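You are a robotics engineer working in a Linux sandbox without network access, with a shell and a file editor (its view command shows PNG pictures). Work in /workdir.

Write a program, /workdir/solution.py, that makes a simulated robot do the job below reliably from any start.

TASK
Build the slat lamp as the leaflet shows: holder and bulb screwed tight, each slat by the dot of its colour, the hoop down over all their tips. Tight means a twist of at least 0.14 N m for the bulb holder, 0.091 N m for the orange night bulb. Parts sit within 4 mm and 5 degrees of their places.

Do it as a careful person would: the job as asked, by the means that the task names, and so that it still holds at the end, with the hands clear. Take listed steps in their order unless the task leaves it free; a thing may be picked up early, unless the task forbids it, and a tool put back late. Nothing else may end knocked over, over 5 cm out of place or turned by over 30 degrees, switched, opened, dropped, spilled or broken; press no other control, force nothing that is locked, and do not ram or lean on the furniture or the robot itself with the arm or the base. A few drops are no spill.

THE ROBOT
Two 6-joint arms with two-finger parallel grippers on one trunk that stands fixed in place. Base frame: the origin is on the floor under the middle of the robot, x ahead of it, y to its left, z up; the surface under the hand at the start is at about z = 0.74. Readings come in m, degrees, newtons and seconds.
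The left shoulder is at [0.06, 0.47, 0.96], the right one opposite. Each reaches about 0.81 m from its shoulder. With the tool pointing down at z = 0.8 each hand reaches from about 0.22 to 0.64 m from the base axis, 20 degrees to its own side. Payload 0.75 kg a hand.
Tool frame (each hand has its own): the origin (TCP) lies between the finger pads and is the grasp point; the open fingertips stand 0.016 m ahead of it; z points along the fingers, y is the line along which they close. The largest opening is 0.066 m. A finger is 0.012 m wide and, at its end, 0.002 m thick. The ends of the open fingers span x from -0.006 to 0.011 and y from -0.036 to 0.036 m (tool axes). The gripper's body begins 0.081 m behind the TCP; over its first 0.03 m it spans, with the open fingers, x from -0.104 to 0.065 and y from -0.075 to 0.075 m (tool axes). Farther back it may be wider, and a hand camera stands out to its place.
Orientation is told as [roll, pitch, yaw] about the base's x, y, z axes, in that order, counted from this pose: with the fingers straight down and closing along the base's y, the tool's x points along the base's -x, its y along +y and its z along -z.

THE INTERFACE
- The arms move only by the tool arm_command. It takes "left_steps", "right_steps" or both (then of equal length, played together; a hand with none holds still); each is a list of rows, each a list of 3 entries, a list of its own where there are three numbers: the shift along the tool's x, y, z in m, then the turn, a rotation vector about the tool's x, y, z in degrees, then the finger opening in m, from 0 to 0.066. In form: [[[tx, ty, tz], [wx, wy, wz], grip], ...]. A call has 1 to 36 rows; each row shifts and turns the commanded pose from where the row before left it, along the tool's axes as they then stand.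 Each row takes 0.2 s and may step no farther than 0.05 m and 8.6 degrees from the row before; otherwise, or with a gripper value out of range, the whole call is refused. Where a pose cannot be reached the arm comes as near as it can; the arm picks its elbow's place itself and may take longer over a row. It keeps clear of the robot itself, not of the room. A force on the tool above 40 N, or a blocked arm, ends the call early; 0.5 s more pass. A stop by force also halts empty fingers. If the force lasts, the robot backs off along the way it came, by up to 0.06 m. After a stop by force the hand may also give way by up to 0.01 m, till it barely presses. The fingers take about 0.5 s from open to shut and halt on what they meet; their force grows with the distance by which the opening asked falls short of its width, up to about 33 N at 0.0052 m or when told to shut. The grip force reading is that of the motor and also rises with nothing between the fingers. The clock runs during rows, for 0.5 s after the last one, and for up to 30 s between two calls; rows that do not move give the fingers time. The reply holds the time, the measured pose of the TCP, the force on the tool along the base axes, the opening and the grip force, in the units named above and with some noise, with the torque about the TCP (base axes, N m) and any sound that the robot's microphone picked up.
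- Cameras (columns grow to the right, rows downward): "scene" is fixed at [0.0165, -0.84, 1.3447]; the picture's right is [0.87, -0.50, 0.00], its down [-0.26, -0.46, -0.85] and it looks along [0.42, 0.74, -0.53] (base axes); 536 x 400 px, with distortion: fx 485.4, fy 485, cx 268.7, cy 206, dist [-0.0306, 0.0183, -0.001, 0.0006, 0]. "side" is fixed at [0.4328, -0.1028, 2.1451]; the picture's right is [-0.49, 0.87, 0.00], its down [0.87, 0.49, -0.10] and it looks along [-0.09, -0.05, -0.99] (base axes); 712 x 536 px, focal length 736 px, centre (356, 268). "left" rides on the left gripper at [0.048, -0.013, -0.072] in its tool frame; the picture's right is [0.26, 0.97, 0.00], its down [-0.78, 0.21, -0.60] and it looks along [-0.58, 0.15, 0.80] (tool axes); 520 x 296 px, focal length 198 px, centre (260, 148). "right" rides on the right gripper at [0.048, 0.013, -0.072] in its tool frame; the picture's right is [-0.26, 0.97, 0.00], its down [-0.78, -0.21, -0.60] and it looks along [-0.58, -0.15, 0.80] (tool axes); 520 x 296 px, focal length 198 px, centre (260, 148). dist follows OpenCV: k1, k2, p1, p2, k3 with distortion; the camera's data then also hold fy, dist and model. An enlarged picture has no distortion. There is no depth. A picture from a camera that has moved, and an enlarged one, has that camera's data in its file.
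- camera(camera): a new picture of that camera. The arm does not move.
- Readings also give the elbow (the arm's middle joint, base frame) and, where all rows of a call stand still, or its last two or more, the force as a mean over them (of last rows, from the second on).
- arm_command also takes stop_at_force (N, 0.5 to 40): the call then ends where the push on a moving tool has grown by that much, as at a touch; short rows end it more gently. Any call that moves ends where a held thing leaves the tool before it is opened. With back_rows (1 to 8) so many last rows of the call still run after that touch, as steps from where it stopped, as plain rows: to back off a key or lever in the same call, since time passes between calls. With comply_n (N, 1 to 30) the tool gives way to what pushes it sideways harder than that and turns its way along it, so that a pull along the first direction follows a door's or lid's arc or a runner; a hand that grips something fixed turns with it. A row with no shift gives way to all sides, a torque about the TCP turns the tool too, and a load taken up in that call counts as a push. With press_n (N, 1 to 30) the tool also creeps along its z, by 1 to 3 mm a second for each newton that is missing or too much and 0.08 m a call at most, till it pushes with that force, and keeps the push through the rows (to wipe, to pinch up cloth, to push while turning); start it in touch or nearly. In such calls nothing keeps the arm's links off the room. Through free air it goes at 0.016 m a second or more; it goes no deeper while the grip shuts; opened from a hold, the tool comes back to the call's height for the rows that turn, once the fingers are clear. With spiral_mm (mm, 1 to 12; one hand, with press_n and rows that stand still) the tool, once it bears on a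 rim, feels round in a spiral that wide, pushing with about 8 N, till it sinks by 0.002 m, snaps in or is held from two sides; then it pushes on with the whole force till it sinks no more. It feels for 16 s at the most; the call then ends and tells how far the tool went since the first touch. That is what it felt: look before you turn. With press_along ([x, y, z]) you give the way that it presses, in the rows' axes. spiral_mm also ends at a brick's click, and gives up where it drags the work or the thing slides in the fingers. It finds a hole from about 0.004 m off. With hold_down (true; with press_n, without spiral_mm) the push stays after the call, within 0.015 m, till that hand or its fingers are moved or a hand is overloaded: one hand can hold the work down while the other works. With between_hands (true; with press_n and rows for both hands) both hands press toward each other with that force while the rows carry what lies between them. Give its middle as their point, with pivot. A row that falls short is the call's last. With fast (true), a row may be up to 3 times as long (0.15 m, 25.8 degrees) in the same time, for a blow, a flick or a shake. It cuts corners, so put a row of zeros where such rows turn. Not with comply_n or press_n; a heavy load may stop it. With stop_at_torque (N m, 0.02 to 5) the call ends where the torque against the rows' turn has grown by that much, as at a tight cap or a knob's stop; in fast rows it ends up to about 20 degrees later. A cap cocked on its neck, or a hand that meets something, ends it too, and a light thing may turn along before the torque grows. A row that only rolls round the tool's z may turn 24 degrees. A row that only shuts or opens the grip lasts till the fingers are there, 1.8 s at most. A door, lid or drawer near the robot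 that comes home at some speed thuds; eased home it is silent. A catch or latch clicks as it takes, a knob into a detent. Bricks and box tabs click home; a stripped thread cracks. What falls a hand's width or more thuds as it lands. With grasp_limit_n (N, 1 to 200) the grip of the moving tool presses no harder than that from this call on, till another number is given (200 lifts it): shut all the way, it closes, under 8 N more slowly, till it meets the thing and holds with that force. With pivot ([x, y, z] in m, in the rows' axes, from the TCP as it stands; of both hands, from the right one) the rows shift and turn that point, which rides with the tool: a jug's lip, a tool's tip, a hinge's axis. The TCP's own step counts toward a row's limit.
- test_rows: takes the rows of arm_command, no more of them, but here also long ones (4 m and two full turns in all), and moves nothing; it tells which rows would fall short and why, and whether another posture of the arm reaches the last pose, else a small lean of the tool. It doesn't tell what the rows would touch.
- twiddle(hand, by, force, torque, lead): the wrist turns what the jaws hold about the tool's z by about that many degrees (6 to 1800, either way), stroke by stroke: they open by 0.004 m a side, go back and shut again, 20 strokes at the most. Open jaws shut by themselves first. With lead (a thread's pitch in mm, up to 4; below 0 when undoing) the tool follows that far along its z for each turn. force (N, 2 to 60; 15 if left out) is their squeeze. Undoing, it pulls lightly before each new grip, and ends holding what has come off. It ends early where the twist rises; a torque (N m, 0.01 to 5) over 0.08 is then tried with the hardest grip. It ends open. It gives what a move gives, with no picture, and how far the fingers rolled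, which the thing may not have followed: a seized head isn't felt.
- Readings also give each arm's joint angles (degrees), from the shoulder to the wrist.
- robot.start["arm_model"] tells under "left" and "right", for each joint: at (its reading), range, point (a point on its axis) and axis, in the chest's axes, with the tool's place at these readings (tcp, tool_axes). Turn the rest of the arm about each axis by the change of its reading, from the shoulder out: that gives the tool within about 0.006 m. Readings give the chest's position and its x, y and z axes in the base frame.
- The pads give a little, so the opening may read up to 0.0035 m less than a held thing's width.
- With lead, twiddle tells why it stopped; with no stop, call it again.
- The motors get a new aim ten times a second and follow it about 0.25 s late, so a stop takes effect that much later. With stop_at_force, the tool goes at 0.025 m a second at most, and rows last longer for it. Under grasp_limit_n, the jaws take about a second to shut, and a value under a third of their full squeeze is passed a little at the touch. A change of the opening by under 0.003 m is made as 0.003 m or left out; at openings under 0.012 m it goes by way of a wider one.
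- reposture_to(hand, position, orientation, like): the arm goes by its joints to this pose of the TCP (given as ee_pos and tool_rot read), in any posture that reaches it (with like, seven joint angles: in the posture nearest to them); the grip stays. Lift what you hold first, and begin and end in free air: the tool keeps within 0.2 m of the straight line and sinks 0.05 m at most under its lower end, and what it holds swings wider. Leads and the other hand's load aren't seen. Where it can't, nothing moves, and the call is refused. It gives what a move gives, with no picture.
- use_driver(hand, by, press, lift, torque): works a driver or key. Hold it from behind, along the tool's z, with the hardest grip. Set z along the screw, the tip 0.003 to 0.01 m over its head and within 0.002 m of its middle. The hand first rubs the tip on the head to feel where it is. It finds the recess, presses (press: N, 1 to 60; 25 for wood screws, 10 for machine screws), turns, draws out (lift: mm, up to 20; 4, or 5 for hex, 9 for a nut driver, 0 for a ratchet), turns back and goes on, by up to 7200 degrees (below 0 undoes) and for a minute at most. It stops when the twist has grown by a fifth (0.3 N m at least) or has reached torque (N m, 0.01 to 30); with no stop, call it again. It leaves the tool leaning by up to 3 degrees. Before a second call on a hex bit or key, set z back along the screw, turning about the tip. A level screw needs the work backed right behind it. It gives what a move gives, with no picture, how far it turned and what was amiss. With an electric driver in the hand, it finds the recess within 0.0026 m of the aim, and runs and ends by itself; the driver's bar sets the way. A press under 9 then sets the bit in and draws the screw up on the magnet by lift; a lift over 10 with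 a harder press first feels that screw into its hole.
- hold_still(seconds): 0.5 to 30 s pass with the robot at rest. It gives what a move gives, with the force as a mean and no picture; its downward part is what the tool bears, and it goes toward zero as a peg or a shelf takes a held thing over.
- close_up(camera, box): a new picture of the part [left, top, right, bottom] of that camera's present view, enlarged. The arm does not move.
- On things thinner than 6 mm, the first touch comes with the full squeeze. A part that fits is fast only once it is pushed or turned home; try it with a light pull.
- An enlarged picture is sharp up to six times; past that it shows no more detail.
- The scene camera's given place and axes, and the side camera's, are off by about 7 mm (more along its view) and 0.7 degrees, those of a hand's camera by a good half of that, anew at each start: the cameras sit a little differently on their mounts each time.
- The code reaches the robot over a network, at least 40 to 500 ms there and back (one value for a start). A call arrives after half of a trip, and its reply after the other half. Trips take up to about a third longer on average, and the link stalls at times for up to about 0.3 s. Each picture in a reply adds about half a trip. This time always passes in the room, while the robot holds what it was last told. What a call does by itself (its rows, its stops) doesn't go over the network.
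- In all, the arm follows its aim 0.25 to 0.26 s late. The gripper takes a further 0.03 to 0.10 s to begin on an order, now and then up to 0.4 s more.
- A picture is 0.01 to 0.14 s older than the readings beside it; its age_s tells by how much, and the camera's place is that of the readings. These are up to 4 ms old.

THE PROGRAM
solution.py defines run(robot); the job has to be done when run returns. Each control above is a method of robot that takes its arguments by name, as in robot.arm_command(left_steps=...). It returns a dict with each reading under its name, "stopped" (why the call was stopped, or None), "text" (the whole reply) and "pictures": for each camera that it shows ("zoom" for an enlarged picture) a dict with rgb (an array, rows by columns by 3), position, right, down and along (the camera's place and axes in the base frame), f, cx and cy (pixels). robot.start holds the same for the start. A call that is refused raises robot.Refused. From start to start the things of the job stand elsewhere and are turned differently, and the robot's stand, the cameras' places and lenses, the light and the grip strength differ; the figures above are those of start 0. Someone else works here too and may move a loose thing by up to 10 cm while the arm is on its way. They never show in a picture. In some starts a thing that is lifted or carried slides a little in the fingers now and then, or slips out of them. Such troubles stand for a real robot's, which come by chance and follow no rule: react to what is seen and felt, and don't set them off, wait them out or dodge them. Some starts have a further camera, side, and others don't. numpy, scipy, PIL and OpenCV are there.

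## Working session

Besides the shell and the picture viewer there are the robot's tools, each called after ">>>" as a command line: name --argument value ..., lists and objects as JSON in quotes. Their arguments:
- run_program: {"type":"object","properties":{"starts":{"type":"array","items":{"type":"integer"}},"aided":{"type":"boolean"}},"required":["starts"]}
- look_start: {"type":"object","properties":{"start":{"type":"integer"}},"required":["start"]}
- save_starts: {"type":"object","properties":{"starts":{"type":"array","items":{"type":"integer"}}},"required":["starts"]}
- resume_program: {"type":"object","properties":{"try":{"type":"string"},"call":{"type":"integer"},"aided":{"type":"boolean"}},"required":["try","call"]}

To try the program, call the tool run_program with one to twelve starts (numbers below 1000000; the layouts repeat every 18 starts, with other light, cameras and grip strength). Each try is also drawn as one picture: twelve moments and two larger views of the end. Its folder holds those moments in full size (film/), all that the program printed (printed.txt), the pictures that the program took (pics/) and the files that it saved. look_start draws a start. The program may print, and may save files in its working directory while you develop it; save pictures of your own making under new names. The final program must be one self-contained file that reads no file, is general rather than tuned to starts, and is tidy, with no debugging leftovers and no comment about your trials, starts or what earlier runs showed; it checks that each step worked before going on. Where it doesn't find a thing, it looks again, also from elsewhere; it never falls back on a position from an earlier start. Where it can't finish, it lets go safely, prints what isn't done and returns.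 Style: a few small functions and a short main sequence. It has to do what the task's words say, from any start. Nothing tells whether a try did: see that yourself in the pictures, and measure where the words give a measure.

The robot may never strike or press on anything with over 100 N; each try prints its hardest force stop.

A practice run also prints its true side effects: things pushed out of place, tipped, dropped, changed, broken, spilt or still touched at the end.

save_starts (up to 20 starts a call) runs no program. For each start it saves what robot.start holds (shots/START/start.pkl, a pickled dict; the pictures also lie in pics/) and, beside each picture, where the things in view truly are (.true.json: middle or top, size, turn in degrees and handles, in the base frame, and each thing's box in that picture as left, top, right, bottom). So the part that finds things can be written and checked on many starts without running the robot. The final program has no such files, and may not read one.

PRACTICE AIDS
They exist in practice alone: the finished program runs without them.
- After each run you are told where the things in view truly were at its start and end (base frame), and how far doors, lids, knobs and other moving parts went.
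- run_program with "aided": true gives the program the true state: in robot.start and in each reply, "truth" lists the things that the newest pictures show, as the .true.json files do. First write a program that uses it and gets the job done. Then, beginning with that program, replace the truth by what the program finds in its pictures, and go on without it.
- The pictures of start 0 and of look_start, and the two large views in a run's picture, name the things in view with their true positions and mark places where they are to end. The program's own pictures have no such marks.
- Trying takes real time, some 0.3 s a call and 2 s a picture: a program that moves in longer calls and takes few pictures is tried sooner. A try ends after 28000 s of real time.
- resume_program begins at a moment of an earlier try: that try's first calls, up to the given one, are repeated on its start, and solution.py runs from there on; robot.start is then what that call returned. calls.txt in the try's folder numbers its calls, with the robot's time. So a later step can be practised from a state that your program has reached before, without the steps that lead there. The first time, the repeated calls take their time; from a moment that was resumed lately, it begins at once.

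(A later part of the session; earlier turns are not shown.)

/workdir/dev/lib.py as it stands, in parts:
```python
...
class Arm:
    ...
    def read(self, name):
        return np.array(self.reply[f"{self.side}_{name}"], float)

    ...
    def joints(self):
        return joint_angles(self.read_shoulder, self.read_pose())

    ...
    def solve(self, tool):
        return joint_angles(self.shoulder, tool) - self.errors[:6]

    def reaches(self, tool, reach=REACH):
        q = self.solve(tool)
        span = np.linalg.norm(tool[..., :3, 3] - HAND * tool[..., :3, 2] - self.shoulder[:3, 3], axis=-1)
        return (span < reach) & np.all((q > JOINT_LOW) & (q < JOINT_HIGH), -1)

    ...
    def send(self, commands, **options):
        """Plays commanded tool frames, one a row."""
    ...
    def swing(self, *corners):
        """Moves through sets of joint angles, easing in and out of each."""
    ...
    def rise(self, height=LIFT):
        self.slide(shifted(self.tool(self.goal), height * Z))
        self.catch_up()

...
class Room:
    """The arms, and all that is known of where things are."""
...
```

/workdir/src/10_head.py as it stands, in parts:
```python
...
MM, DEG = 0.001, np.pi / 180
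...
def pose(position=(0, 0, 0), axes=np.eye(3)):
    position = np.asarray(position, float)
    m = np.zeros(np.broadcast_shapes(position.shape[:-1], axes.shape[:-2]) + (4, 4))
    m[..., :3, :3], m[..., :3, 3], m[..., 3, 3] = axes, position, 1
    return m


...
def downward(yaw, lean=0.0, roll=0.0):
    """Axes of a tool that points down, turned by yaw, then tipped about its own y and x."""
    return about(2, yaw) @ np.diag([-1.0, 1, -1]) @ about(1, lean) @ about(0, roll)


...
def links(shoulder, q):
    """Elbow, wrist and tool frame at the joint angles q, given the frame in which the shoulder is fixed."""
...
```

```bash
cd /workdir && cat src/65_find.py src/70_handle.py src/80_build.py dev/t.py dev/trace.py dev/rec.py mk.sh
```

```text
# ---------------------------------------------------------------- finding things

def find_lamp(room):
    """Looks down on the table from one spot after another until the ring of slots shows."""
    for x, y in itertools.product((0.36, 0.28, 0.42), (-0.16, 0.16, -0.36, 0.36)):
        arm = room.arms[y > 0]
        travel(room, arm, pose([x, y, 1.03], downward(0.0, 15 * DEG)))
        middle = np.array([x + 0.08, y, DISC_Z])
        view = arm.look(padded(middle[None], 0.26))
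        score, pixels = find_slot_ring(view, middle, 0.2)
        if score > 0.35:
            ray = view.frame[:3, :3] @ np.r_[(pixels.mean(0) - view.centre) / view.focal, 1]
            lamp = pose(view.frame[:3, 3] + ray * (DISC_Z - view.frame[2, 3]) / ray[2])
            if sight_lamp(arm.look(padded(dots_of(lamp), 30 * MM)), lamp, 30 * MM):
                room.lamp = room.board = lamp
                return arm
    raise Trouble("the lamp's base is nowhere to be seen")


def calibrate(room, arm, loose):
    """Looks at the base's dots in postures as unlike as can be, from afar at first, and fits the arm's errors to them."""
    tried = [arm.goal]
    for count, distances, margin in ((4, (0.28, 0.34, 0.42), 50 * MM), (13, (0.16, 0.2, 0.26, 0.33), 22 * MM)):
        room.parts = [Thing("slats", room.lamp @ pose([-0.012, y, 0]), (0.28, 0.03 + margin, 0.08 + margin)) for y in (-0.155, 0.155)]
        q = arm.solve(vantages(arm, room.lamp[:3, 3], distances)[0])
        q = q[(gaps(arm, q, room.things() + [CLUTTER], arm.balls()) > margin - MM) & (abs(q[:, 3:]) < np.array([70, 115, 155]) * DEG).all(1)]
        while len(arm.sightings) < count and len(tried) < count + 10:
            unlike = np.linalg.norm((q[:, None] - tried) * [3, 1.5, 1.5, 2, 2, 1], axis=2).min(1)
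            tried.append(q[(unlike - 0.35 * abs(q - arm.goal).sum(1)).argmax()])
            search = 70 * MM if len(arm.sightings) < 2 else 20 * MM
            travel(room, arm, arm.tool(tried[-1]))
            view = arm.look(padded(dots_of(room.lamp), search))
            if dots := sight_lamp(view, room.lamp, search):
                arm.sightings.append((view, *dots))
                room.lamp = room.board = arm.calibrate(room.lamp, loose)
        if len(arm.sightings) < count - 2:
            raise Trouble(f"the {arm.side} hand's camera does not see the lamp's base well enough")


def name_colours(samples):
    """Sorts twelve things, each given by some of its pixels, into three of each of the slats' colours."""
    names = SLAT_COLOURS * 3
    scores = np.array([np.median(hue(colours), axis=0) for colours in samples]) @ unit(np.array([HUES[name] for name in names])).T
    return [names[k] for k in linear_sum_assignment(scores, maximize=True)[1]]


def read_dots(room, arm):
    seen = [view.colours(view.pixels(dots_of(room.lamp))[None], view.smooth)[0] for view, _, _ in arm.sightings]
    room.dot_colours = name_colours(np.swapaxes(seen, 0, 1))


def refit(thing, views, starts=1):
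    """Corrects the frame of a thing at rest by its outline in pictures, and tells whether it is there."""
    if thing.name == "slat" and thing.frame[2, 2] > 0.95:
        pivot, freedom = thing.frame, sizes(1.5, 1.5, 0.3, 1.5, 0.7, 1)
    else:
        pivot, freedom = pose(thing.middle), sizes(4, 4, 0.5, 0.5, 0.5, 6)
    return fit_part(views, thing, pivot, freedom, starts) > CLEAR


def find_slats(room):
    """Sees each of the slats in the two racks, and its colour."""
    room.parts = [Thing("slat", room.board @ pose([x, y, MAT_Z - DISC_Z], about(2, np.pi / 2)), SLAT)
                  for x in np.arange(6) * 0.046 - 0.127 for y in (-0.155, 0.155)]
    seen = {}
    for bearing, side in itertools.product((225, 135, 250, 110, 200, 160), (0, 1)):
        if unseen := [slat for slat in room.parts[side::2] if slat not in seen]:
            way = unit(heading(bearing * DEG) + 0.8 * Z)
            points = np.array([place(slat.frame, Z * z) for slat in unseen for z in (0.03, 0.08, 0.13)])
            view = look_from(room, room.arms, points, None, lambda ways: -8 * ways @ way)
            for slat in unseen:
                view.hiding = room.hiding(slat)
                if len(paint(view, "slat", slat.frame)) > 12 and refit(slat, [view], 3):
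                    seen[slat] = paint(view, "slat", slat.frame)
    if len(seen) < 12:
        raise Trouble("not all the slats stand in the racks")
    for slat, colour in zip(seen, name_colours(seen.values())):
        slat.colour = colour


def resting(thing, spot, count=24):
    """Frames in which a thing can rest on a spot."""
    if thing.name == "hoop":
        return pose(spot)[None]
    lying = pointing(heading(np.arange(count) * 2 * np.pi / count)) @ about(2, np.pi / 2 * (thing.name == "slat"))
    return pose(spot + Z * thing.size.min() / 2, lying) @ pose(-Z * thing.size / 2)


def suspects(room, thing, view, spot, half):
    """Frames at which a picture seems to show the thing, the clearest first."""
    frames = resting(thing, spot, 48 if thing.name == "slat" else 24)
    if thing.name == "holder":
        frames = np.r_[frames[:12], [pose(spot - 4 * MM * Z)]]
    found, middles = [], []
    for frame in scan(view, thing, frames, half):
        trial = Thing(thing.name, frame, thing.size, thing.colour)
        if len(middles) < 8 and sum(np.linalg.norm(trial.middle - middle) < 25 * MM for middle in middles) < 2:
            middles.append(trial.middle)
            way = trial.middle - view.frame[:3, 3]
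            trial.frame = shifted(frame, way / way[2] * (room.ground(trial.middle) - trial.corners[:, 2].min()))
            if len(paint(view, thing.name, trial.frame)) > 12 and (thing.name == "slat" or room.gap(thing, trial.frame) > -12 * MM):
                found.append((fit_part([view], trial, pose(trial.middle), sizes(3, 3, 2, 1, 1, 8), 2), trial.frame))
    return [frame for score, frame in sorted(found, key=lambda fit: -fit[0]) if score > CLEAR]


def socket_evidence(view, frame):
    """Above zero if the picture puts the holder's wide socket at its frame's far end and the narrow hole at the near one."""
    evidence = 0
    for end, height in ((1, 38), (-1, 0)):
        facing = end * frame[:3, 2] @ unit(view.frame[:3, 3] - place(frame, height * MM * Z))
        inner, outer = (np.median(view.colours(view.pixels(place(frame, lathe((height, r))))[None])) for r in (6.5, 12))
        evidence += end * max(facing - 0.2, 0) * (0.7 - inner / outer)
    return evidence


def examine(room, thing):
    """Looks at a thing closely from two sides, corrects its frame, and tells whether it is there."""
    along = thing.frame[:3, 2] if abs(thing.frame[2, 2]) < 0.7 else Y
    aside = np.cross(along, Z) * (0.3 if thing.name == "holder" else 2)
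    views = []
    for way in (unit(along + aside) + Z, Z - unit(along + aside)):
        views.append(look_from(room, room.arms, thing.corners, thing, lambda ways: -8 * ways @ unit(way), 18 * MM))
    if fit_part(views, thing, pose(thing.middle), sizes(3, 3, 4, 4, 4, 5), 8) < CLEAR:
        return False
    if thing.name == "holder" and sum(socket_evidence(view, thing.frame) for view in views) < 0:
        thing.frame = thing.frame @ pose(Z * thing.size, about(1, np.pi))
    return True


def locate(room, thing):
    """Searches the table for a loose thing, outward from where it was thought to be."""
    start, half = thing.middle, 0.14
    unseen = np.array(list(itertools.product(np.arange(0.24, 0.72, 0.02), np.arange(-0.86, 0.7, 0.02), [MAT_Z])))
    unseen = unseen[np.linalg.norm(unseen - start, axis=1).argsort()]
    for _ in range(24):
        near = unseen[np.linalg.norm(unseen - unseen[0], axis=1) < 0.09]
        view = look_from(room, room.arms, near[::3], thing, lambda ways: -8 * ways[:, 2], 35 * MM)
        for thing.frame in suspects(room, thing, view, near.mean(0), half)[:2]:
            if examine(room, thing):
                return
        seen = view.sees(padded(unseen[1:], 25 * MM)).reshape(-1, 6).all(1)
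        unseen = unseen[1:][~seen | (abs(unseen[1:] - near.mean(0)).max(1) > half)]
    raise Trouble(f"the {thing.colour} {thing.name} is nowhere to be seen")


def find_part(room, name, colour, x, y):
    """Finds one of the parts that lie loose, beginning the search at a spot beside the base."""
    room.parts.append(Thing(name, room.board @ pose([x, y, MAT_Z - DISC_Z]), KINDS[name].size, colour))
    locate(room, room.parts[-1])
    return room.parts[-1]


# ---------------------------------------------------------------- taking and putting

def take(room, thing, move):
    """Grips a thing and lifts it, after a last look at it."""
    arm, thing.frame = move.arm, move.source
    arm.opening = move.grasp.opening
    travel(room, arm, shifted(thing.frame @ move.grasp.tool, LIFT * Z))
    if not refit(thing, [look(room, arm, padded(thing.corners, 8 * MM), thing)], 4):
        raise Trouble(f"the {thing.name} is not where it was")
    tool = thing.frame @ move.grasp.tool
    arm.slide(shifted(tool, (LIFT - 6 * MM) * Z))
    for height in (12 * MM, 5 * MM, 0):
        if arm.steer(tool, height)[2] > 3 * MM:
            raise Trouble(f"the fingers met something over the {thing.name}")
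    if abs(arm.grip(0, grasp_limit_n=KINDS[thing.name].force) + 1.2 * MM - move.grasp.width) > 1.6 * MM:
        raise Trouble(f"the fingers missed the {thing.name}")
    off = inverse(arm.tool()) @ tool
    arm.load, arm.hold = thing, pose(off[:3, 3] * [1, 0, 1]) @ inverse(move.grasp.tool)
    arm.opening, thing.on_lamp = 0, False
    arm.rise()


def measure_load(room, arm, watched):
    """Finds how the thing sits in the fingers: with this hand's camera, or if watched with the other's."""
    thing, watcher = arm.load, room.other(arm)
    if watched:
        across = arm.tool()[:3, 1]
        points = np.r_[place(thing.frame, FOOT), [thing.middle]]
        view = look_from(room, [watcher], points, thing, lambda ways: 4 * (1 - abs(ways @ across)))
        view.frame = room.lamp @ inverse(see_lamp(room, watcher)) @ view.frame
        park(room, watcher)
    else:
        view = look(room, arm, padded(thing.corners[::2] if thing.name == "slat" else thing.corners, 12 * MM), thing)
    seen = fit_part([view], thing, arm.tool() @ pose(np.array([3, 0, 9]) * MM), sizes(1.5, 0.4, 1.5, 0.6, 2.5, 0.6), 8) > CLEAR
    arm.hold = inverse(arm.tool()) @ thing.frame
    return seen


def staging(room, arm, target):
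    """Where to wait with the load beside its target, and whether the hand's own camera sees enough of it there."""
    sideways = np.array([0, 20, -20, 35, -35]) * MM
    frames = shifted(target, LIFT * Z + sideways[:, None] * target[:3, 1])
    tools = frames @ inverse(arm.hold)
    hiding = room.hiding(arm.load, [room.other(arm)])
    seen = np.array([arm.load.name != "slat" or sees(arm, tool, place(frame, FOOT), hiding).all() for tool, frame in zip(tools, frames)])
    room_left = np.minimum(gaps(arm, arm.solve(tools), room.obstacles(arm), arm.balls()), 11 * MM)
    best = np.argmax(room_left + 5 * MM * seen - abs(sideways) / 50 - ~arm.reaches(tools))
    return tools[best], seen[best]


def lower(arm, target, entry):
    """Lowers the load into its place by small steps, and tells whether it went all the way."""
    arm.slide(shifted(target, LIFT * Z) @ inverse(arm.hold))
    for height in np.array([7, 4, 3, 2.5, 2, 1.5, 1.5, 1.5, 1.5]) * MM:
        miss = arm.steer(target, entry + height, arm.hold)
        if miss[2] + height < 3 * MM and np.linalg.norm(miss[:2]) < 0.5 * MM:
            break
    for height in np.linspace(entry, -MM, int(entry / (5 * MM)) + 2)[1:]:
        if all(arm.steer(target, height, arm.hold)[2] > 1.8 * MM for _ in range(2)):
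            break
    return (arm.load.frame - target)[2, 3] < 1.6 * MM + entry / 5


def put(room, move, entry):
    """Sets the load down at the move's target and lets go, once it has gone all the way there."""
    arm, thing, on_lamp = move.arm, move.arm.load, inverse(room.lamp) @ move.target
    for attempt in range(6):
        tool, seen = staging(room, arm, room.lamp @ on_lamp)
        travel(room, arm, tool)
        if entry:
            room.move_lamp(see_lamp(room, arm))
        measure_load(room, arm, watched=not seen or attempt % 3 == 2)
        if lower(arm, room.lamp @ on_lamp, entry):
            arm.grip(move.grasp.opening)
            arm.load, thing.frame = None, room.lamp @ on_lamp
            arm.rise()
            return
        arm.rise(LIFT + move.target[2, 3] - thing.frame[2, 3])
    raise Trouble(f"the {thing.name} does not go into its place")


# ---------------------------------------------------------------- the steps of the job

def rests(room, thing):
    """Frames in which the thing can be laid on the mat clear of all else, to be taken anew."""
    spots = place(room.board, np.array([(x, y, MAT_Z - DISC_Z) for x in (-0.11, -0.03, 0.05) for y in (-0.31, -0.245, 0.245, 0.31)]))
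    frames = np.concatenate([resting(thing, spot, 12) for spot in spots])
    if thing.name == "hoop":
        frames = np.concatenate([likenesses("hoop", frame)[::2] for frame in frames])
    return np.array([frame for frame in frames if room.gap(thing, frame) > 8 * MM])


def bring(room, thing, on_lamp):
    """Moves a part to a frame on the lamp, by way of the mat where one grasp will not do."""
    for _ in range(8):
        target = room.lamp @ on_lamp
        move = plan_move(room.arms, thing, target, room.things())
        if move.cost > 25 and not (thing.name == "slat" and thing.frame[2, 2] > 0.95 and move.cost < np.inf):
            move = plan_move(room.arms, thing, target, room.things(), rests(room, thing))
        if move.cost == np.inf:
            raise Trouble(f"the {thing.name} cannot be reached")
        home = np.linalg.norm((move.target - target)[:3, 3]) < MM
        take(room, thing, move)
        put(room, move, KINDS[thing.name].entry if home else 0)
        if home:
            thing.on_lamp = True
            return
    raise Trouble(f"the {thing.name} did not get to its place")


def screw(room, thing, seat, twist, force):
    """Turns a part down onto its thread, stroke by stroke, until it takes clearly more than the twist."""
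    tools = pose(place(room.lamp, Z * (seat + thing.size[2] - 3 * MM)), downward(np.arange(72) * 5 * DEG))
    arm = next(arm for arm in room.arms if arm.reaches(shifted(tools, 40 * MM * Z)).any())
    tool = tools[abs(arm.solve(tools)[:, 5] + 130 * DEG).argmin()]
    arm.opening = opening = thing.size[0] + 13 * MM
    travel(room, arm, shifted(tool, 40 * MM * Z))
    room.move_lamp(see_lamp(room, arm))
    tool[:2, 3] = room.lamp[:2, 3]
    for height in np.array([20, 10, 5, 2]) * MM:
        arm.steer(tool, height)
    readings = []
    for stroke in range(9):
        if arm.grip(0, grasp_limit_n=force + 3 * max(stroke - 4, 0)) < thing.size[0] - 4 * MM:
            break
        for _ in range(22):
            arm.follow([arm.goal + np.array([0, 0, 0, 0, 0, 12]) * DEG], rest=2)
            readings.append(arm.read("wrist_torque")[2])
            if readings[-1] > np.median(readings + [0.05] * 3) + twist + 0.08:
                arm.grip(opening)
                arm.rise(35 * MM)
                thing.frame = room.lamp @ pose(seat * Z)
                return
        arm.grip(opening)
        arm.follow(arm.goal - np.outer(np.arange(1, 13), [0, 0, 0, 0, 0, 22 * DEG]))
        arm.steer(tool, 0)
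    raise Trouble(f"the {thing.name} does not get tight")


def choose_slat(room, slot):
    """The slat for this slot that leaves the best ones for the later slots of its colour."""
    free = [part for part in room.parts if part.colour == room.dot_colours[slot] and not part.on_lamp]
    things, costs = room.things(), []
    for later in SLOT_ORDER[SLOT_ORDER.index(slot):]:
        target = room.lamp @ slot_frame(later)
        if room.dot_colours[later] == room.dot_colours[slot]:
            costs.append([min(plan_move(room.arms, slat, target, things).cost, 70 - 10 * len(costs)) for slat in free])
        things = things + [Thing("slat", target, SLAT)]
    return free[linear_sum_assignment(np.square(costs))[1][0]]


def run(robot):
    room=Room(robot)
    for arm in room.arms: arm.rise(5*MM)
    first=find_lamp(room)
    for arm in (first,room.other(first)): calibrate(room,arm,arm is first)
    read_dots(room,first);find_slats(room)
    print(_f(room.lamp[:3,3]/MM),''.join(c[0] for c in room.dot_colours),''.join(p.colour[0] for p in room.parts),_call())
    H,B,O=find_part(room,'holder','cream',-.04,-.31),find_part(room,'bulb','orange',.04,-.31),find_part(room,'hoop','brown',0,.3)
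    checkpoint('found',room)
    bring(room,H,pose(6.5*MM*Z));screw(room,H,0,.14,20);checkpoint('holder',room)
    bring(room,B,pose(24.6*MM*Z));screw(room,B,.021,.091,14);checkpoint('bulb',room)
    for slot in SLOT_ORDER:
        bring(room,choose_slat(room,slot),slot_frame(slot));save(f'ck_slat{slot}',room)
    for arm in room.arms: park(room,arm)
    checkpoint('slats',room)
import time as _t
VERB=1
def _call(): return REC.base+len(REC.log)
def _wrap(name,post):
    f=globals()[name]
    def g(*a,**k):
        t=_t.process_time()
        try: r=f(*a,**k)
        except Trouble as e: print(f'  !{name}@{_call()}: {e}');raise
        post(r,_t.process_time()-t,*a,**k);return r
    globals()[name]=g
def _f(v,d=1): return '['+' '.join(f'{x:.{d}f}' for x in np.ravel(v))+']'
_fit=fit_part
def fit_part(views,thing,pivot,freedom,starts):
    f0=thing.frame;r=_fit(views,thing,pivot,freedom,starts);d=inverse(f0)@thing.frame
    if starts!=2 or r>CLEAR: OUT.append(('fit',thing.name,[_pack(v) for v in views],f0,thing.frame,r,pivot,freedom,_call(),thing.colour))
    if VERB>0 and starts>3: print(f' #{len(OUT)-1} c{r:.2f}',_f(np.r_[d[:3,3]/MM,rotvec(d[:3,:3])/DEG]),end='')
    return r
def _pack(v):
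    if not hasattr(v,'packed'): v.packed=cv2.imencode('.png',v.rgb)[1]
    return dict(png=v.packed,focal=v.focal,centre=v.centre,frame=v.frame,hiding=v.hiding.astype(np.float32))
_wrap('plan_move',lambda r,t,*a,**k: t>3 and print(f' plan {t:.0f}s',end=''))
_wrap('find_route',lambda r,t,*a,**k: t>3 and print(f' route {t:.0f}s',end=''))
_take=take
def take(room,thing,move):
    T=move.source@move.grasp.tool
    print(f'\n@{_call()} take {thing.name} {thing.colour or ""} {_f((thing.middle-room.lamp[:3,3])/MM,0)} {move.arm.side[0]} cost {move.cost:.0f} lean {np.degrees(np.arcsin(-move.grasp.tool[2,0])):.0f} w{move.grasp.width/MM:.0f} ->{_f((move.target-room.lamp)[:3,3]/MM,0)}',end='')
    _take(room,thing,move);print(f' w{move.arm.read("width")/MM:.1f}',end='')
_ml=Room.move_lamp
def _move_lamp(s,l):
    d=inverse(s.lamp)@l;print(' lamp',_f(np.r_[d[:3,3]/MM,rotvec(d[:3,:3])/DEG]),end='');_ml(s,l)
Room.move_lamp=_move_lamp
_st=Arm.steer;_S=[]
def _steer(s,target,height,hold=np.eye(4)):
    m=_st(s,target,height,hold);_S.append((m+height*Z)/MM);return m
Arm.steer=_steer
_lower=lower
def lower(arm,target,entry):
    del _S[:];r=_lower(arm,target,entry);print('\n    low',r,len(_S),''.join(_f(m) for m in _S[-(5 if r else 4):]),end='');return r
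_meas=measure_load
def measure_load(room,arm,watched):
    print('\n    watch' if watched else '\n    own',end='');return _meas(room,arm,watched)
_screw=screw
def screw(room,thing,*a):
    n=len(REC.log)
    try: _screw(room,thing,*a)
    finally:
        t=[d['right_wrist_torque'][2] for _,k,d in REC.log[n:] if len(k.get('right_steps',[]))==3 and abs(k['right_steps'][0][1][2])>5]
        print(f'\n screw {len(t)*12} deg, med {np.median(t):.2f}',_f(t[-8:],2),end='')

_se=socket_evidence
def socket_evidence(v,f):
    r=_se(v,f);print(f' ev{r:.2f}',end='');return r
_loc=locate
def locate(room,thing):
    print(f'\n@{_call()} locate {thing.name}',end='');_loc(room,thing);print(' ->',_f((thing.middle-room.board[:3,3])/MM,0),_f(thing.frame[:3,2],2),end='')
import pickle as _pk, time as _tm, traceback as _tb
np.set_printoptions(precision=2,suppress=True,linewidth=190)
class Rec:
    def __init__(s,r): s._r=r; s.start=r.start; s.Refused=r.Refused; s.log=[]; s.base=0
    def __reduce__(s): return (int,())
    def __getattr__(s,n):
        f=getattr(s._r,n)
        def g(**k):
            try: o=f(**k)
            except s.Refused as e: s.log.append((n,k,str(e))); raise
            d=dict(o)
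            if d.get('pictures'):
                d['pictures']={c:{**p,'rgb':cv2.imencode('.png',np.ascontiguousarray(p['rgb']))[1]} for c,p in o['pictures'].items()}
            s.log.append((n,k,d))
            if o.get('stopped'): print('   [stopped at call',s.base+len(s.log),n,o['stopped'],']')
            return o
        return g
def _flat(o,memo):
    if o is REC: return ('__robot__',)
    if type(o).__module__==Rec.__module__ and not isinstance(o,type):
        if id(o) not in memo:
            memo[id(o)]=None; memo[id(o)]=(type(o).__name__,_flat(o.__dict__,memo))
        return ('__obj__',id(o))
    if isinstance(o,dict): return {k:_flat(v,memo) for k,v in o.items()}
    if isinstance(o,(list,tuple)): return type(o)(_flat(v,memo) for v in o)
    return o
def save(name,o):
    memo={};f=_flat(o,memo);_pk.dump((REC.base+len(REC.log),f,memo),open(name+'.pkl','wb'))
def checkpoint(name,o):
    save('ck_'+name,o);print('checkpoint',name,'call',REC.base+len(REC.log))
def restore(path):
    n,f,memo=_pk.load(open(path,'rb'));objs={k:globals()[v[0]].__new__(globals()[v[0]]) for k,v in memo.items()}
    def un(o):
        if isinstance(o,tuple) and len(o) and isinstance(o[0],str):
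            if o[0]=='__robot__': return REC
            if o[0]=='__obj__': return objs[o[1]]
        if isinstance(o,dict): return {k:un(v) for k,v in o.items()}
        if isinstance(o,(list,tuple)): return type(o)(un(v) for v in o)
        return o
    for k,v in memo.items(): objs[k].__dict__=un(v[1])
    if REC is not None: REC.base=n
    return un(f)
REC=None;OUT=[]
_run=run
def run(robot):
    r=Rec(robot); globals()['REC']=r
    try: _run(r)
    except Exception as e:
        tb=_tb.extract_tb(e.__traceback__);print('\nCRASH',repr(e),[f'{t.name}:{t.lineno}' for t in tb[-4:]])
    finally:
        _pk.dump((r.start,r.log),open('log.pkl','wb'));save('out',OUT)
#!/bin/sh
# usage: mk.sh [test files]  -> development build; mk.sh final -> plain build
cd /workdir
if [ "$1" = final ]; then cat src/*.py > solution.py; else cat src/*.py dev/trace.py "$@" dev/rec.py > solution.py; fi
(cat src/*.py; echo "run=globals().get('run')"; cat dev/rec.py) > dev/lib.py
python3 -m py_compile solution.py
```

```bash
cd /workdir && cat src/30_lamp.py src/40_sight.py; cat dev/fr1.py dev/steps.py dev/vw.py dev/plot.py
```

```text
# ---------------------------------------------------------------- seeing the lamp's base

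def dots_of(lamp):
    return place(lamp, DOT_RING * heading(SLOT_ANGLES))


def find_slot_ring(view, middle, half):
    """Where the ring of dark slots shows near a point: its score and the pixels of the dots round it."""
    top = view.from_above(middle, half + 0.06, MM).max(2)
    dark = cv2.morphologyEx(top, cv2.MORPH_BLACKHAT, np.ones((9, 9), np.uint8))
    grid = level_grid(np.zeros(3), 0.06, MM)
    best = (-1, None)
    for scale, yaw in itertools.product(np.linspace(0.85, 1.15, 7), np.arange(-12, 13, 4) * DEG):
        outward = heading(SLOT_ANGLES + yaw)
        slots = (abs(grid @ outward.T - scale * SLOT_RING) < 2 * MM) & (abs(grid @ np.cross(Z, outward).T) < 9 * MM)
        pattern = cv2.GaussianBlur(slots.any(2).astype(np.float32), (0, 0), 1.5)
        _, score, _, at = cv2.minMaxLoc(cv2.matchTemplate(dark, pattern, cv2.TM_CCOEFF_NORMED))
        if score > best[0]:
            centre = middle + np.array([at[0] * MM - half, at[1] * MM - half, 0])
            best = (score, view.pixels(centre + scale * DOT_RING * outward))
    return best


def find_dot(view, point, search):
    """The pixel of the round dot near a point of the disc, or None."""
    step = 0.25 * MM
    patch = view.from_above(point, search + 6 * MM, step)
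    radius = np.linalg.norm(level_grid(np.zeros(3), 6 * MM, step), axis=2)
    window = (radius < DOT_RADIUS + 1.4 * MM).astype(np.float32)
    disc = np.clip((DOT_RADIUS - radius) / (0.6 * MM) + 0.5, 0, 1)
    disc = ((disc - np.average(disc, weights=window)) * window).astype(np.float32)
    explained, variation = 0, 60 * window.sum()
    for channel in cv2.split(patch):
        explained += cv2.matchTemplate(channel, disc, cv2.TM_CCORR) ** 2 / (disc ** 2).sum()
        variation += (cv2.matchTemplate(channel ** 2, window, cv2.TM_CCORR)
                      - cv2.matchTemplate(channel, window, cv2.TM_CCORR) ** 2 / window.sum())
    match = explained / variation
    _, score, _, (i, j) = cv2.minMaxLoc(match)
    if score < 0.6 or not 0 < min(i, j) <= max(i, j) < len(match) - 1:
        return None
    peak = [k + (a - c) / (2 * (a - 2 * b + c)) for k, (a, b, c) in ((i, match[j, i - 1:i + 2]), (j, match[j - 1:j + 2, i]))]
    found = point + np.r_[np.array(peak) - (len(match) - 1) / 2, 0] * step
    return view.pixels(found) if view.shows(view.pixels(found + DOT_RADIUS * heading(SLOT_ANGLES))).all() else None


def find_dots(view, lamp, search):
    """The dots that show: their numbers and their pixels."""
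    found = {k: find_dot(view, dot, search) for k, dot in enumerate(dots_of(lamp))}
    numbers = [k for k in found if found[k] is not None]
    return numbers, np.array([found[k] for k in numbers]).reshape(-1, 2)


def fit_lamp(view, lamp, numbers, pixels, free=sizes(50, 50, 30, 9, 9, 12)):
    """The lamp's frame that puts its dots at these pixels; free tells how far it may move each way."""
    def misfit(scaled):
        off = view.pixels(dots_of(nudged(lamp, scaled * free))[numbers]) - pixels
        return np.r_[off.ravel() / view.focal * 1000, scaled]

    rough = least_squares(misfit, np.zeros(6)).x
    return nudged(lamp, least_squares(misfit, rough, loss="soft_l1").x * free)


def sight_lamp(view, lamp, half):
    """Dots of the empty base in a picture whose camera may be far off: their numbers and pixels, or None."""
    score, pixels = find_slot_ring(view, lamp[:3, 3], half)
    if score < 0.3:
        return None
    numbers, camera = list(range(12)), view.frame
    for search in (6 * MM, 4 * MM, 2 * MM):
        view.frame = lamp @ inverse(fit_lamp(view, lamp, numbers, pixels)) @ view.frame
        numbers, pixels = find_dots(view, lamp, search)
        if len(numbers) < 6:
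            break
    view.frame = camera
    return (numbers, pixels) if len(numbers) >= 6 else None


# ---------------------------------------------------------------- seeing the parts

def lathe(*profile):
    """Points of a round body, from pairs of height and radius in mm."""
    ring = heading(np.arange(36) * 10 * DEG)
    return np.concatenate([height * Z + radius * ring for height, radius in profile]) * MM


def spiral(radius, low, high):
    return (np.linspace(low, high, 24)[:, None] * Z + radius * heading(np.arange(24) * 105 * DEG)) * MM


def slat_shape():
    rim = [(-1, 0, 0), (1, 0, 0)] + [(np.cos(a), 116, np.sin(a)) for a in np.linspace(0, np.pi, 11)]
    return np.array([(x * r, y, z + up * r) for x, z, up in rim for r, y in ((9, 0.7), (9, -0.7), (8.3, 1.5), (8.3, -1.5))]) * MM


# The convex pieces of each part, in its own frame.
SHAPES = {"slat": [slat_shape()],
          "holder": [lathe((0, 14.2), (3, 14.7), (36, 14.7), (38, 14.2))],
          "bulb": [lathe((18, 7), (21, 9.5), (29, 12.7), (49, 12.8), (55.5, 11), (59, 7), (60, 3)), lathe((0, 3), (4, 6), (18, 6.5))],
          "hoop": [lathe((0, 59.5), (15, 59.5))]}
# Points at which each part shows its colour.
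PAINT = {"slat": spiral(0, 20, 115), "holder": spiral(11, 7, 31), "bulb": spiral(6, 36, 52), "hoop": spiral(48, 12, 12)}


def in_sight(camera, points, balls):
    """Whether each point is seen from the camera's place without a ball in between."""
    way, to_balls = camera - points, balls[:, :3] - points[..., None, :]
    along = (to_balls * unit(way)[..., None, :]).sum(-1)
    between = (along > 0) & (along < np.linalg.norm(way, axis=-1, keepdims=True) - 35 * MM)
    return ~(between & ((to_balls ** 2).sum(-1) - along ** 2 < (balls[:, 3] + MM) ** 2)).any(-1)


def outline(view, name, frame):
    """Points on the part's outline in a picture, their outward normals there, and the part's mask."""
    points, normals, mask = [], [], np.zeros(view.rgb.shape[:2], np.uint8)
    for shape in SHAPES[name]:
        corners = place(frame, shape)
        corners = corners[cv2.convexHull(view.pixels(corners).astype(np.float32), returnPoints=False)[:, 0]]
        pixels = view.pixels(corners)
        sides = np.roll(pixels, -1, 0) - pixels
        ends = np.r_[0, np.cumsum(np.linalg.norm(sides, axis=1))]
        at = np.interp(np.arange(1, ends[-1], np.clip(ends[-1] / 150, 2, 5)), ends, np.arange(len(ends)))[:2000]
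        side = at.astype(int)
        points.append(corners[side] + (at - side)[:, None] * (np.roll(corners, -1, 0) - corners)[side])
        normals.append(unit(sides[side] @ [[0, -1], [1, 0]]))
        cv2.fillConvexPoly(mask, (np.clip(pixels - 0.5, -3e4, 3e4) * 16).astype(np.int32), 1, shift=4)
    points, normals = np.concatenate(points), np.concatenate(normals)
    keep = view.sees(points, 4) & (view.colours((view.pixels(points) + 2 * normals)[None], mask)[0] == 0)
    return points[keep], normals[keep], mask


def hue(colours):
    """Colours without their brightness: how much redder than green and how much greener than blue they are."""
    return -np.diff(np.log(colours + 8.0))


def colour_match(colours, name):
    """From 0 to 1, how like the named colour these are, allowing for light that makes it paler or deeper."""
    seen, known = hue(colours), np.array(HUES[name])
    depth = np.clip(seen @ known / (known @ known), 0.55, 1.3)
    off = np.linalg.norm(seen - depth[..., None] * known, axis=-1) / (0.16 + 0.12 * np.linalg.norm(known))
    return np.exp(-off ** 2) * (colours.max(-1) > (100 if name in ("cream", "orange") else 30))


def colour_change(colours, axis):
    """How the colour changes along an axis of a picture; mere shading counts for less."""
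    light = np.log(colours + 20)
    return 2 * np.gradient(light - 0.6 * light.mean(-1, keepdims=True), axis=axis)


def edge_offsets(view, points, normals, mask, reach):
    """How far outward from each point of an outline the picture puts the edge, how surely, and the contrast."""
    step = max(0.7, reach / 14)
    offsets = np.arange(-16, 17) * step
    lines = view.pixels(points)[:, None] + offsets[:, None] * normals[:, None]
    colours, inside = view.colours(lines, view.smooth), view.colours(lines, mask) > 0
    bins = tuple(np.moveaxis(colours // 8, -1, 0).astype(int))
    shares = []
    for part in (inside, ~inside & (offsets > 0)):
        counts = np.zeros((32, 32, 32))
        np.add.at(counts, bins, part / (part.sum() + 1))
        shares.append(gaussian_filter(counts, 1)[bins] + 2e-5)
    belongs = np.clip(np.log(shares[0] / shares[1]), -2, 2)
    edges = 1 - 0.04 / (np.linalg.norm(colour_change(colours, 1), axis=-1) + 0.04)
    evidence = 0.5 * (np.cumsum(belongs, 1) - belongs / 2) + 4 * edges - 2 * (offsets / reach) ** 2
    weights = softmax(evidence, axis=1)
    mean = weights @ offsets
    return mean, np.sqrt(weights @ offsets ** 2 - mean ** 2 + step ** 2 / 2), edges[:, 15:18].max(1)


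def clearness(view, thing, frame):
    """From 0 to 1, how well a picture shows a part at a frame: its outline, on every side, and its colour."""
    points, normals, mask = outline(view, thing.name, frame)
    if len(points) < 20:
        return 0
    contrasts, sides = edge_offsets(view, points, normals, mask, 4)[2], np.exp(6 * (normals @ normals.T - 1))
    score = (contrasts.mean() + (sides @ contrasts / sides.sum(1)).min()) / 2
    colours = paint(view, thing.name, frame)
    if thing.colour and len(colours) > 3:
        light = np.log(colours.max(1) + 8)
        score *= min(1, 1.7 * np.mean(colour_match(colours, thing.colour) * (light > np.median(light) - 0.4)))
    return score


def paint(view, name, frame):
    points = place(frame, PAINT[name])
    return view.colours(view.pixels(points)[None], view.smooth)[0, view.sees(points)]


def outline_misfit(view, name, frame, pivot, freedom, reach):
    """For each point of the outline: how the freedoms move it, its share, and where the edge is and how surely."""
    points, normals, mask = outline(view, name, frame)
    if len(points) < 10:
        return np.zeros((0, 9))
    scale = view.focal / np.linalg.norm(points - view.frame[:3, 3], axis=1).mean()
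    tries = [view.pixels(place(nudged(pivot, 0.01 * step) @ inverse(pivot), points)) for step in np.diag(freedom)]
    slopes = ((np.array(tries) - view.pixels(points)) * normals).sum(-1).T / 0.01
    shares = 1 / np.exp(30 * (normals @ normals.T - 1)).sum(1)  # short sides count as much as long ones
    return np.column_stack([slopes, shares, *edge_offsets(view, points, normals, mask, max(reach * scale, 4))[:2]])


def fit_part(views, thing, pivot, freedom, starts):
    """Fits a part's outline to the pictures, moving it along and about the axes of pivot by about freedom.

    Tells how clearly it shows then, and if it does, the part keeps its new frame.
    """
    best, on_pivot = (0, thing.frame), inverse(pivot) @ thing.frame
    for change in np.random.default_rng(0).normal(0, 1, (starts, 6)) * (np.arange(starts)[:, None] > 0):
        for reach in np.array([6, 6, 4, 3, 2, 1.5, 1, 0.6]) * MM:
            moved = nudged(pivot, change * freedom)
            table = np.concatenate([outline_misfit(view, thing.name, moved @ on_pivot, moved, freedom, reach) for view in views])
            slopes, (shares, offsets, spreads), step = table[:, :6], table[:, 6:].T, np.zeros(6)
            for loose in (6, 3, 2):
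                weights = 3 * shares / (spreads ** 2 + ((offsets - slopes @ step) / loose) ** 2)
                step = np.linalg.solve(slopes.T * weights @ slopes + np.eye(6), slopes.T * weights @ offsets - change)
            change = change + step
        frame = nudged(pivot, change * freedom) @ on_pivot
        score = np.mean([clearness(view, thing, frame) for view in views]) - 0.002 * change @ change
        best = max(best, (score, frame), key=lambda fit: fit[0])
    if best[0] > CLEAR:
        thing.frame = best[1]
    return best[0]


def edge_field(image):
    """The strength of the edge at each pixel, times the cosine and the sine of twice its direction."""
    across, down = (colour_change(cv2.GaussianBlur(image, (0, 0), 1), axis) for axis in (1, 0))
    change = np.sqrt((across ** 2 + down ** 2).sum(-1, keepdims=True))
    return np.dstack([(across ** 2 - down ** 2).sum(-1), 2 * (across * down).sum(-1)]) / (change + 1e-6) / (change + 0.02)


def scan(view, thing, frames, half):
    """Slides the look of a part at each of the frames over a level square; the best matches come first."""
    step, camera, level = 1.5 * MM, view.frame[:3, 3], place(frames[0], Z * thing.size / 2)
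    pad, found = round(thing.size.max() / 2 / step) + 8, []
    top = view.from_above(level, half + pad * step, step)
    field = np.dstack([edge_field(top), colour_match(top, thing.colour)]).astype(np.float32)
    field *= view.shows(view.pixels(level_grid(level, half + pad * step, step)), 3)[..., None]

    def flat(points):
        on_level = camera + (points - camera) * (level[2] - camera[2]) / (points[:, 2:] - camera[2])
        return np.clip((on_level - level)[:, :2] / step + pad, 0, 2 * pad)

    for frame in frames:
        mask, painted = np.zeros((2 * pad + 1, 2 * pad + 1, 3), np.float32), np.zeros((2 * pad + 1,) * 2)
        for shape in SHAPES[thing.name]:
            cv2.fillConvexPoly(mask, cv2.convexHull((16 * flat(place(frame, shape))).astype(np.int32)), (1, 1, 1), shift=4)
        np.add.at(painted, tuple(flat(place(frame, PAINT[thing.name])).round().astype(int).T[::-1]), 0.02)
        edges = edge_field(mask)
        match = cv2.matchTemplate(field, np.dstack([edges / np.linalg.norm(edges, axis=2).sum(), painted]).astype(np.float32), cv2.TM_CCORR)
        for j, i in np.argwhere((match == cv2.dilate(match, np.ones((15, 15)))) & (match > 0.6)):
            found.append((match[j, i], shifted(frame, np.r_[np.array([i, j]) - len(match) // 2, 0] * step)))
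    return [frame for _, frame in sorted(found, key=lambda match: -match[0])]


from cal3 import *
def jointlog(d,side):
    st,log=pickle.load(open(f'/workdir/runs/{d}/log.pkl','rb'))
    class Rb: start=st
    A=Arm(Rb,side);C=A.read_pose();R=[]
    for i,(n,k,r) in enumerate(log):
        if n!='arm_command' or side+'_steps' not in k: continue
        q0=A.joints();P=[C]
        for row in k[side+'_steps']: C=C@pose(row[0],turn(np.array(row[1])*DEG));P.append(C)
        A.reply=r
        if r['stopped'] or 'out of reach' in r['text']: C=A.read_pose();break
        R.append((i+1,joint_angles(A.read_shoulder,np.array(P)),q0,A.joints(),np.r_[A.read('wrist_force'),A.read('wrist_torque')]))
    return A,R
if __name__=='__main__':
  from plot import plots
  S=[]
  for d in('028_start133','028_start127'):
    A,R=jointlog(d,'right');Q=np.array([r[3] for r in R]);T=torques(A.read_shoulder,Q);lag=(Q-np.array([r[1][-1] for r in R]))/DEG;dq=(Q-np.array([r[2] for r in R]))/DEG
    short=np.array([len(r[1])<12 for r in R])
    for j in range(6):
        x=T[:,j] if j in(1,2,3,4) else Q[:,j];up=(dq[:,j]>.15)&short;dn=(dq[:,j]<-.15)&short
        S.append((f'{d[-3:]} j{j+1}',[(x[m],np.clip(lag[m,j],-2.5,2.5)) for m in(up,dn)]))
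  import plot,cv2 as c;pl=c.polylines;c.polylines=lambda *a:0
  plots(S,'/workdir/m.png',3,430,250)
from vw import *
def steps(d,a,b):
    st,log=pickle.load(open(f'/workdir/runs/{d}/log.pkl','rb'))
    class Rb: start=st
    A={s:Arm(Rb,s) for s in('left','right')};C={s:A[s].read_pose() for s in A}
    for i,(n,k,r) in enumerate(log[:b]):
        if n!='arm_command':
            if i>=a: print(i+1,n)
            continue
        s='left' if 'left_steps' in k else 'right';c0=C[s].copy();m0=A[s].read_pose();q0=A[s].joints()
        for row in k[s+'_steps']: C[s]=C[s]@pose(row[0],turn(np.array(row[1])*DEG))
        A[s].reply=r;m=A[s].read_pose()
        if r['stopped'] or 'out of reach' in r['text']: C[s]=m
        if i>=a: print(i+1,s[0],len(k[s+'_steps']),'dcmd',((C[s]-c0)[:3,3]/MM).round(1),'dmeas',((m-m0)[:3,3]/MM).round(1),'lag',((m-C[s])[:3,3]/MM).round(1),'dq',((A[s].joints()-q0)/DEG).round(1),'F',A[s].read('wrist_force'),'w',round(float(A[s].read('width'))*1e3,1))
    print((A[s].joints()/DEG).round())
if __name__=='__main__': steps(sys.argv[1],int(sys.argv[2]),int(sys.argv[3]))
import sys,pickle,glob
from lib import *
from PIL import Image, ImageDraw
np.set_printoptions(precision=2,suppress=True,linewidth=190)
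def last(pat='*'): return sorted(glob.glob('/workdir/runs/'+pat))[-1]
def loadviews(d):
    out=[]
    for n,dd in pickle.load(open(d+'/views.pkl','rb')):
        v=View.__new__(View);v.__dict__=dd;out.append((n,v))
    return out
def sheet(ims,cols=3,scale=1,out='/workdir/m.png',names=None):
    ims=[Image.fromarray(np.clip(i,0,255).astype(np.uint8)) for i in ims]
    if scale!=1: ims=[i.resize((int(i.width*scale),int(i.height*scale)),Image.LANCZOS) for i in ims]
    w=max(i.width for i in ims);h=max(i.height for i in ims);m=Image.new('RGB',(w*min(cols,len(ims)),h*((len(ims)+cols-1)//cols)))
    for k,i in enumerate(ims):
        ImageDraw.Draw(i).text((3,3),str(names[k] if names else k),fill=(255,0,255));m.paste(i,(k%cols*w,k//cols*h))
    m.save(out)
def draw(v,lines,im=None,col=(255,0,255),closed=False):
    im=np.ascontiguousarray(v.rgb.copy()) if im is None else im
    for P in lines:
        u=np.clip((v.pixels(np.array(P,float))-0.5)*16,-1e6,1e6).astype(np.int32);cv2.polylines(im,[u],closed,col,1,cv2.LINE_AA,4)
    return im
def gridim(v,o,ax,ay,half,step,tick):
    a=np.arange(-half,half+1e-9,step);P=o+a[None,:,None]*ax+a[:,None,None]*ay
    im=np.ascontiguousarray(v.colours(v.pixels(P)).astype(np.uint8));n=len(a);ov=im.copy()
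    for t in np.arange(-int(half/tick),int(half/tick)+1):
        i=int(round((half+t*tick)/step));c=(255,0,0) if t==0 else (0,100,255)
        cv2.line(ov,(i,0),(i,n),c,1);cv2.line(ov,(0,i),(n,i),c,1)
    im=cv2.addWeighted(im,.7,ov,.3,0)
    for t in np.arange(-int(half/tick),int(half/tick)+1):
        i=int(round((half+t*tick)/step));cv2.putText(im,f'{t*tick*1e3:.0f}',(i-6,n-3),0,0.33,(255,0,0));cv2.putText(im,f'{t*tick*1e3:.0f}',(0,i+3),0,0.33,(255,0,0))
    return im
def startviews(s):
    d=pickle.load(open(f'/workdir/shots/{s}/start.pkl','rb'));import json
    T={}
    for c in d['pictures']:
        for t in json.load(open(f'/workdir/shots/{s}/pics/000_{c}.true.json'))['things']: T[t['name']]=t
    return {c:View(p,camera_frame(p)) for c,p in d['pictures'].items()},T
def ray(v,u): return v.frame[:3,:3]@np.r_[(np.array(u)-v.centre)/v.focal,1]
def tri(*vu):
    A=0;b=0
    for v,u in vu:
        d=unit(ray(v,u));M=np.eye(3)-np.outer(d,d);A=A+M;b=b+M@v.frame[:3,3]
    return np.linalg.solve(A,b)
def onz(v,u,z):
    d=ray(v,u);return v.frame[:3,3]+d*(z-v.frame[2,3])/d[2]
import lib
class W: pass
lib.W=W
def out(d=None): return restore((d or last())+'/out.pkl')
def layout(s):
    import json
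    d=pickle.load(open(f'/workdir/shots/{s}/start.pkl','rb'));T={}
    for c in d['pictures']:
        for t in json.load(open(f'/workdir/shots/{s}/pics/000_{c}.true.json'))['things']: T[t['name']]=t
    class Rb: start=d
    return Rb,T
def up(v,hiding=None):
    v.smooth=cv2.GaussianBlur(v.rgb,(0,0),0.8);v.hiding=np.zeros((0,4)) if hiding is None else hiding;return v
def wballs(T,b): return np.c_[place(T,b[:,:3]),b[:,3]]
def show(v,name,frame,im=None,col=(255,0,255)):
    im=np.ascontiguousarray(v.rgb.copy()) if im is None else im
    P,N,m=outline(v,name,frame)
    for u in v.pixels(P): cv2.circle(im,tuple(((u-0.5)*16).astype(int)),12,col,-1,cv2.LINE_AA,4)
    return im
def lying(c,az,length):
    z=heading(np.array(az*DEG));return pose(np.array(c)-z*length/2,np.array([Z,np.cross(z,Z),z]).T)
def unpack(d):
    v=View.__new__(View);v.rgb=cv2.imdecode(d['png'],1);v.focal,v.centre,v.frame=d['focal'],d['centre'],d['frame'];return up(v,d['hiding'].astype(float))
def fitim(o,k=0,im=None):
    v=unpack(o[2][k]);im=show(v,o[1],o[3],im,col=(0,255,255));return show(v,o[1],o[4],im)
def fits(ids,d=None,cols=3,scale=1):
    O=out(d);L=[(i,k) for i in ids for k in range(len(O[i][2]))]
    sheet([fitim(O[i],k) for i,k in L],cols,scale,names=[f'#{i} c{O[i][5]:.2f}' for i,k in L])
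import numpy as np, cv2
def plots(series,out,cols=3,w=400,h=260):
    rows=(len(series)+cols-1)//cols;im=np.full((rows*h,cols*w,3),255,np.uint8)
    for k,(name,curves) in enumerate(series):
        a=np.vstack([np.c_[x,y] for x,y in curves]);lo=a.min(0);hi=a.max(0)+1e-9;o=np.array([k%cols*w,k//cols*h])
        f=lambda p:(o+[35,h-25]+(p-lo)/(hi-lo)*[w-50,-(h-45)]).astype(int)
        for (x,y),c in zip(curves,[(255,0,0),(0,0,255),(0,150,0),(0,0,0),(200,0,200),(0,160,220)]*5):
            P=f(np.c_[x,y]);cv2.polylines(im,[P],False,c,1)
            for p in P: cv2.circle(im,tuple(p),2,c,-1)
        cv2.putText(im,f'{name} x[{lo[0]:.2f},{hi[0]:.2f}] y[{lo[1]:.2f},{hi[1]:.2f}]',tuple(o+[5,13]),0,0.42,(0,0,0))
        if lo[1]<0<hi[1]: cv2.line(im,tuple(f(np.array([lo[0],0]))),tuple(f(np.array([hi[0],0]))),(180,180,180))
    cv2.imwrite(out,im)
```

```bash
cd /workdir && ls runs | tail -30; nproc; free -g; cat runs/028_start133/printed.txt | tail -30
```

```text
008_start14
009_start1
010_start1
011_start1
012_start1
013_start1
014_start1
015_start1
016_start1
017_start1
018_start1
019_start1
020_start1
021_start1
022_start1
023_start1
024_start1
025_start1
025_start20
026_start109
026_start110
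026_start111
026_start113
026_start114
026_start117
026_start119
026_start124
027_start117
028_start127
028_start133
2
               total        used        free      shared  buff/cache   available
Mem:               3           0           3           0           0           3
Swap:              0           0           0
 screw 552 deg, med 0.04 [-0.01 0.01 0.03 0.04 0.09 0.17 0.15 0.36]checkpoint bulb call 325

@325 take slat green [-83 155 33] r cost 12 lean 20 w3 ->[48 0 -16] #25 c0.86 [0.4 1.5 0.0 1.9 0.0 0.9] w2.2 lamp [0.1 -0.3 0.0 0.0 0.0 -0.3]
    watch route 3s #26 c0.84 [0.1 0.3 2.4 0.2 0.2 -0.8]
    low False 7 [-0.6 0.2 17.5][0.4 0.0 17.5][2.2 0.5 16.6][1.3 0.9 15.1] lamp [0.1 0.0 -0.1 0.0 -0.0 -0.0]
    own #27 c0.83 [1.2 -0.2 0.7 -0.2 -0.2 0.7]
    low True 10 [-1.1 -1.3 7.7][-0.3 -0.5 6.1][-0.4 -0.3 3.6][0.3 0.2 3.5][2.2 2.9 3.0]
@366 take slat blue [55 156 33] l cost 11 lean 15 w3 ->[42 24 -16] #28 c0.88 [-0.3 -1.9 0.0 -2.3 -0.4 -0.7] w2.2 lamp [0.0 -0.0 0.0 -0.0 0.0 -0.0]
    own #29 c0.85 [-1.2 -0.1 0.7 0.1 1.1 -0.5]
    low True 15 [-0.7 0.6 1.0][-0.6 0.0 5.2][0.5 -0.4 1.3][0.4 -0.3 1.1][0.1 -0.2 1.1]
@396 take slat yellow [-129 154 33] r cost 9 lean 15 w3 ->[42 -24 -16] #30 c0.89 [-0.6 -1.3 -0.0 -1.8 -0.0 0.4]Traceback (most recent call last):
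  File "<frozen runpy>", line 203, in _run_module_as_main
  File "<frozen runpy>", line 88, in _run_code
  File "solution.py", line 1384, in run
    try: _run(r)
         ~~~~^^^
  File "solution.py", line 1335, in run
    bring(room,choose_slat(room,slot),slot_frame(slot));save(f'ck_slat{slot}',room)
    ~~~~~^^^^^^^^^^^^^^^^^^^^^^^^^^^^^^^^^^^^^^^^^^^^^^
  File "solution.py", line 1218, in bring
    take(room, thing, move)
    ~~~~^^^^^^^^^^^^^^^^^^^
  File "solution.py", line 1294, in take
    _take(room,thing,move);print(f' w{move.arm.read("width")/MM:.1f}',end='')
    ~~~~~^^^^^^^^^^^^^^^^^
  File "solution.py", line 1129, in take
    raise Trouble(f"the fingers met something over the {thing.name}")
<run_path>.Trouble: the fingers met something over the slat
```

```bash
cd /workdir && cat > dev/t_fr.py <<'EOF'
def run(robot):
    room=Room(robot)
    D=[]
    for arm in room.arms: arm.rise(5*MM)
    for arm in room.arms:
        sy=arm.read_shoulder[1,3]
        for x,lean in ((0.635,0),(0.55,0),(0.36,0),(0.70,35)):
            tool=pose([x,sy,0.93],downward(0.0,lean*DEG))
            if not arm.reaches(tool): tool=pose([x,sy,0.93],downward(0.0,-lean*DEG))
            q=arm.solve(tool);print(arm.side,x,(q/DEG).round(),arm.reaches(tool))
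            arm.swing(q)
            seq=np.r_[np.arange(1,9),np.arange(7,-9,-1),np.arange(-7,5),[4,4],np.arange(3,-5,-1)]*0.25
            L=[]
            for s in seq:
                c=q+s*DEG*np.array([.5,1,.6,.4,.4,.4])
                arm.send([links(arm.read_shoulder,c)[2]]*2)
                L.append((c,arm.joints(),arm.read('joint angles')))
            arm.goal=c;arm.drive*=0
            D.append((arm.side,q,L))
    _pk.dump(D,open('fr.pkl','wb'))
EOF
./mk.sh dev/t_fr.py
```

```text
(no output)
```

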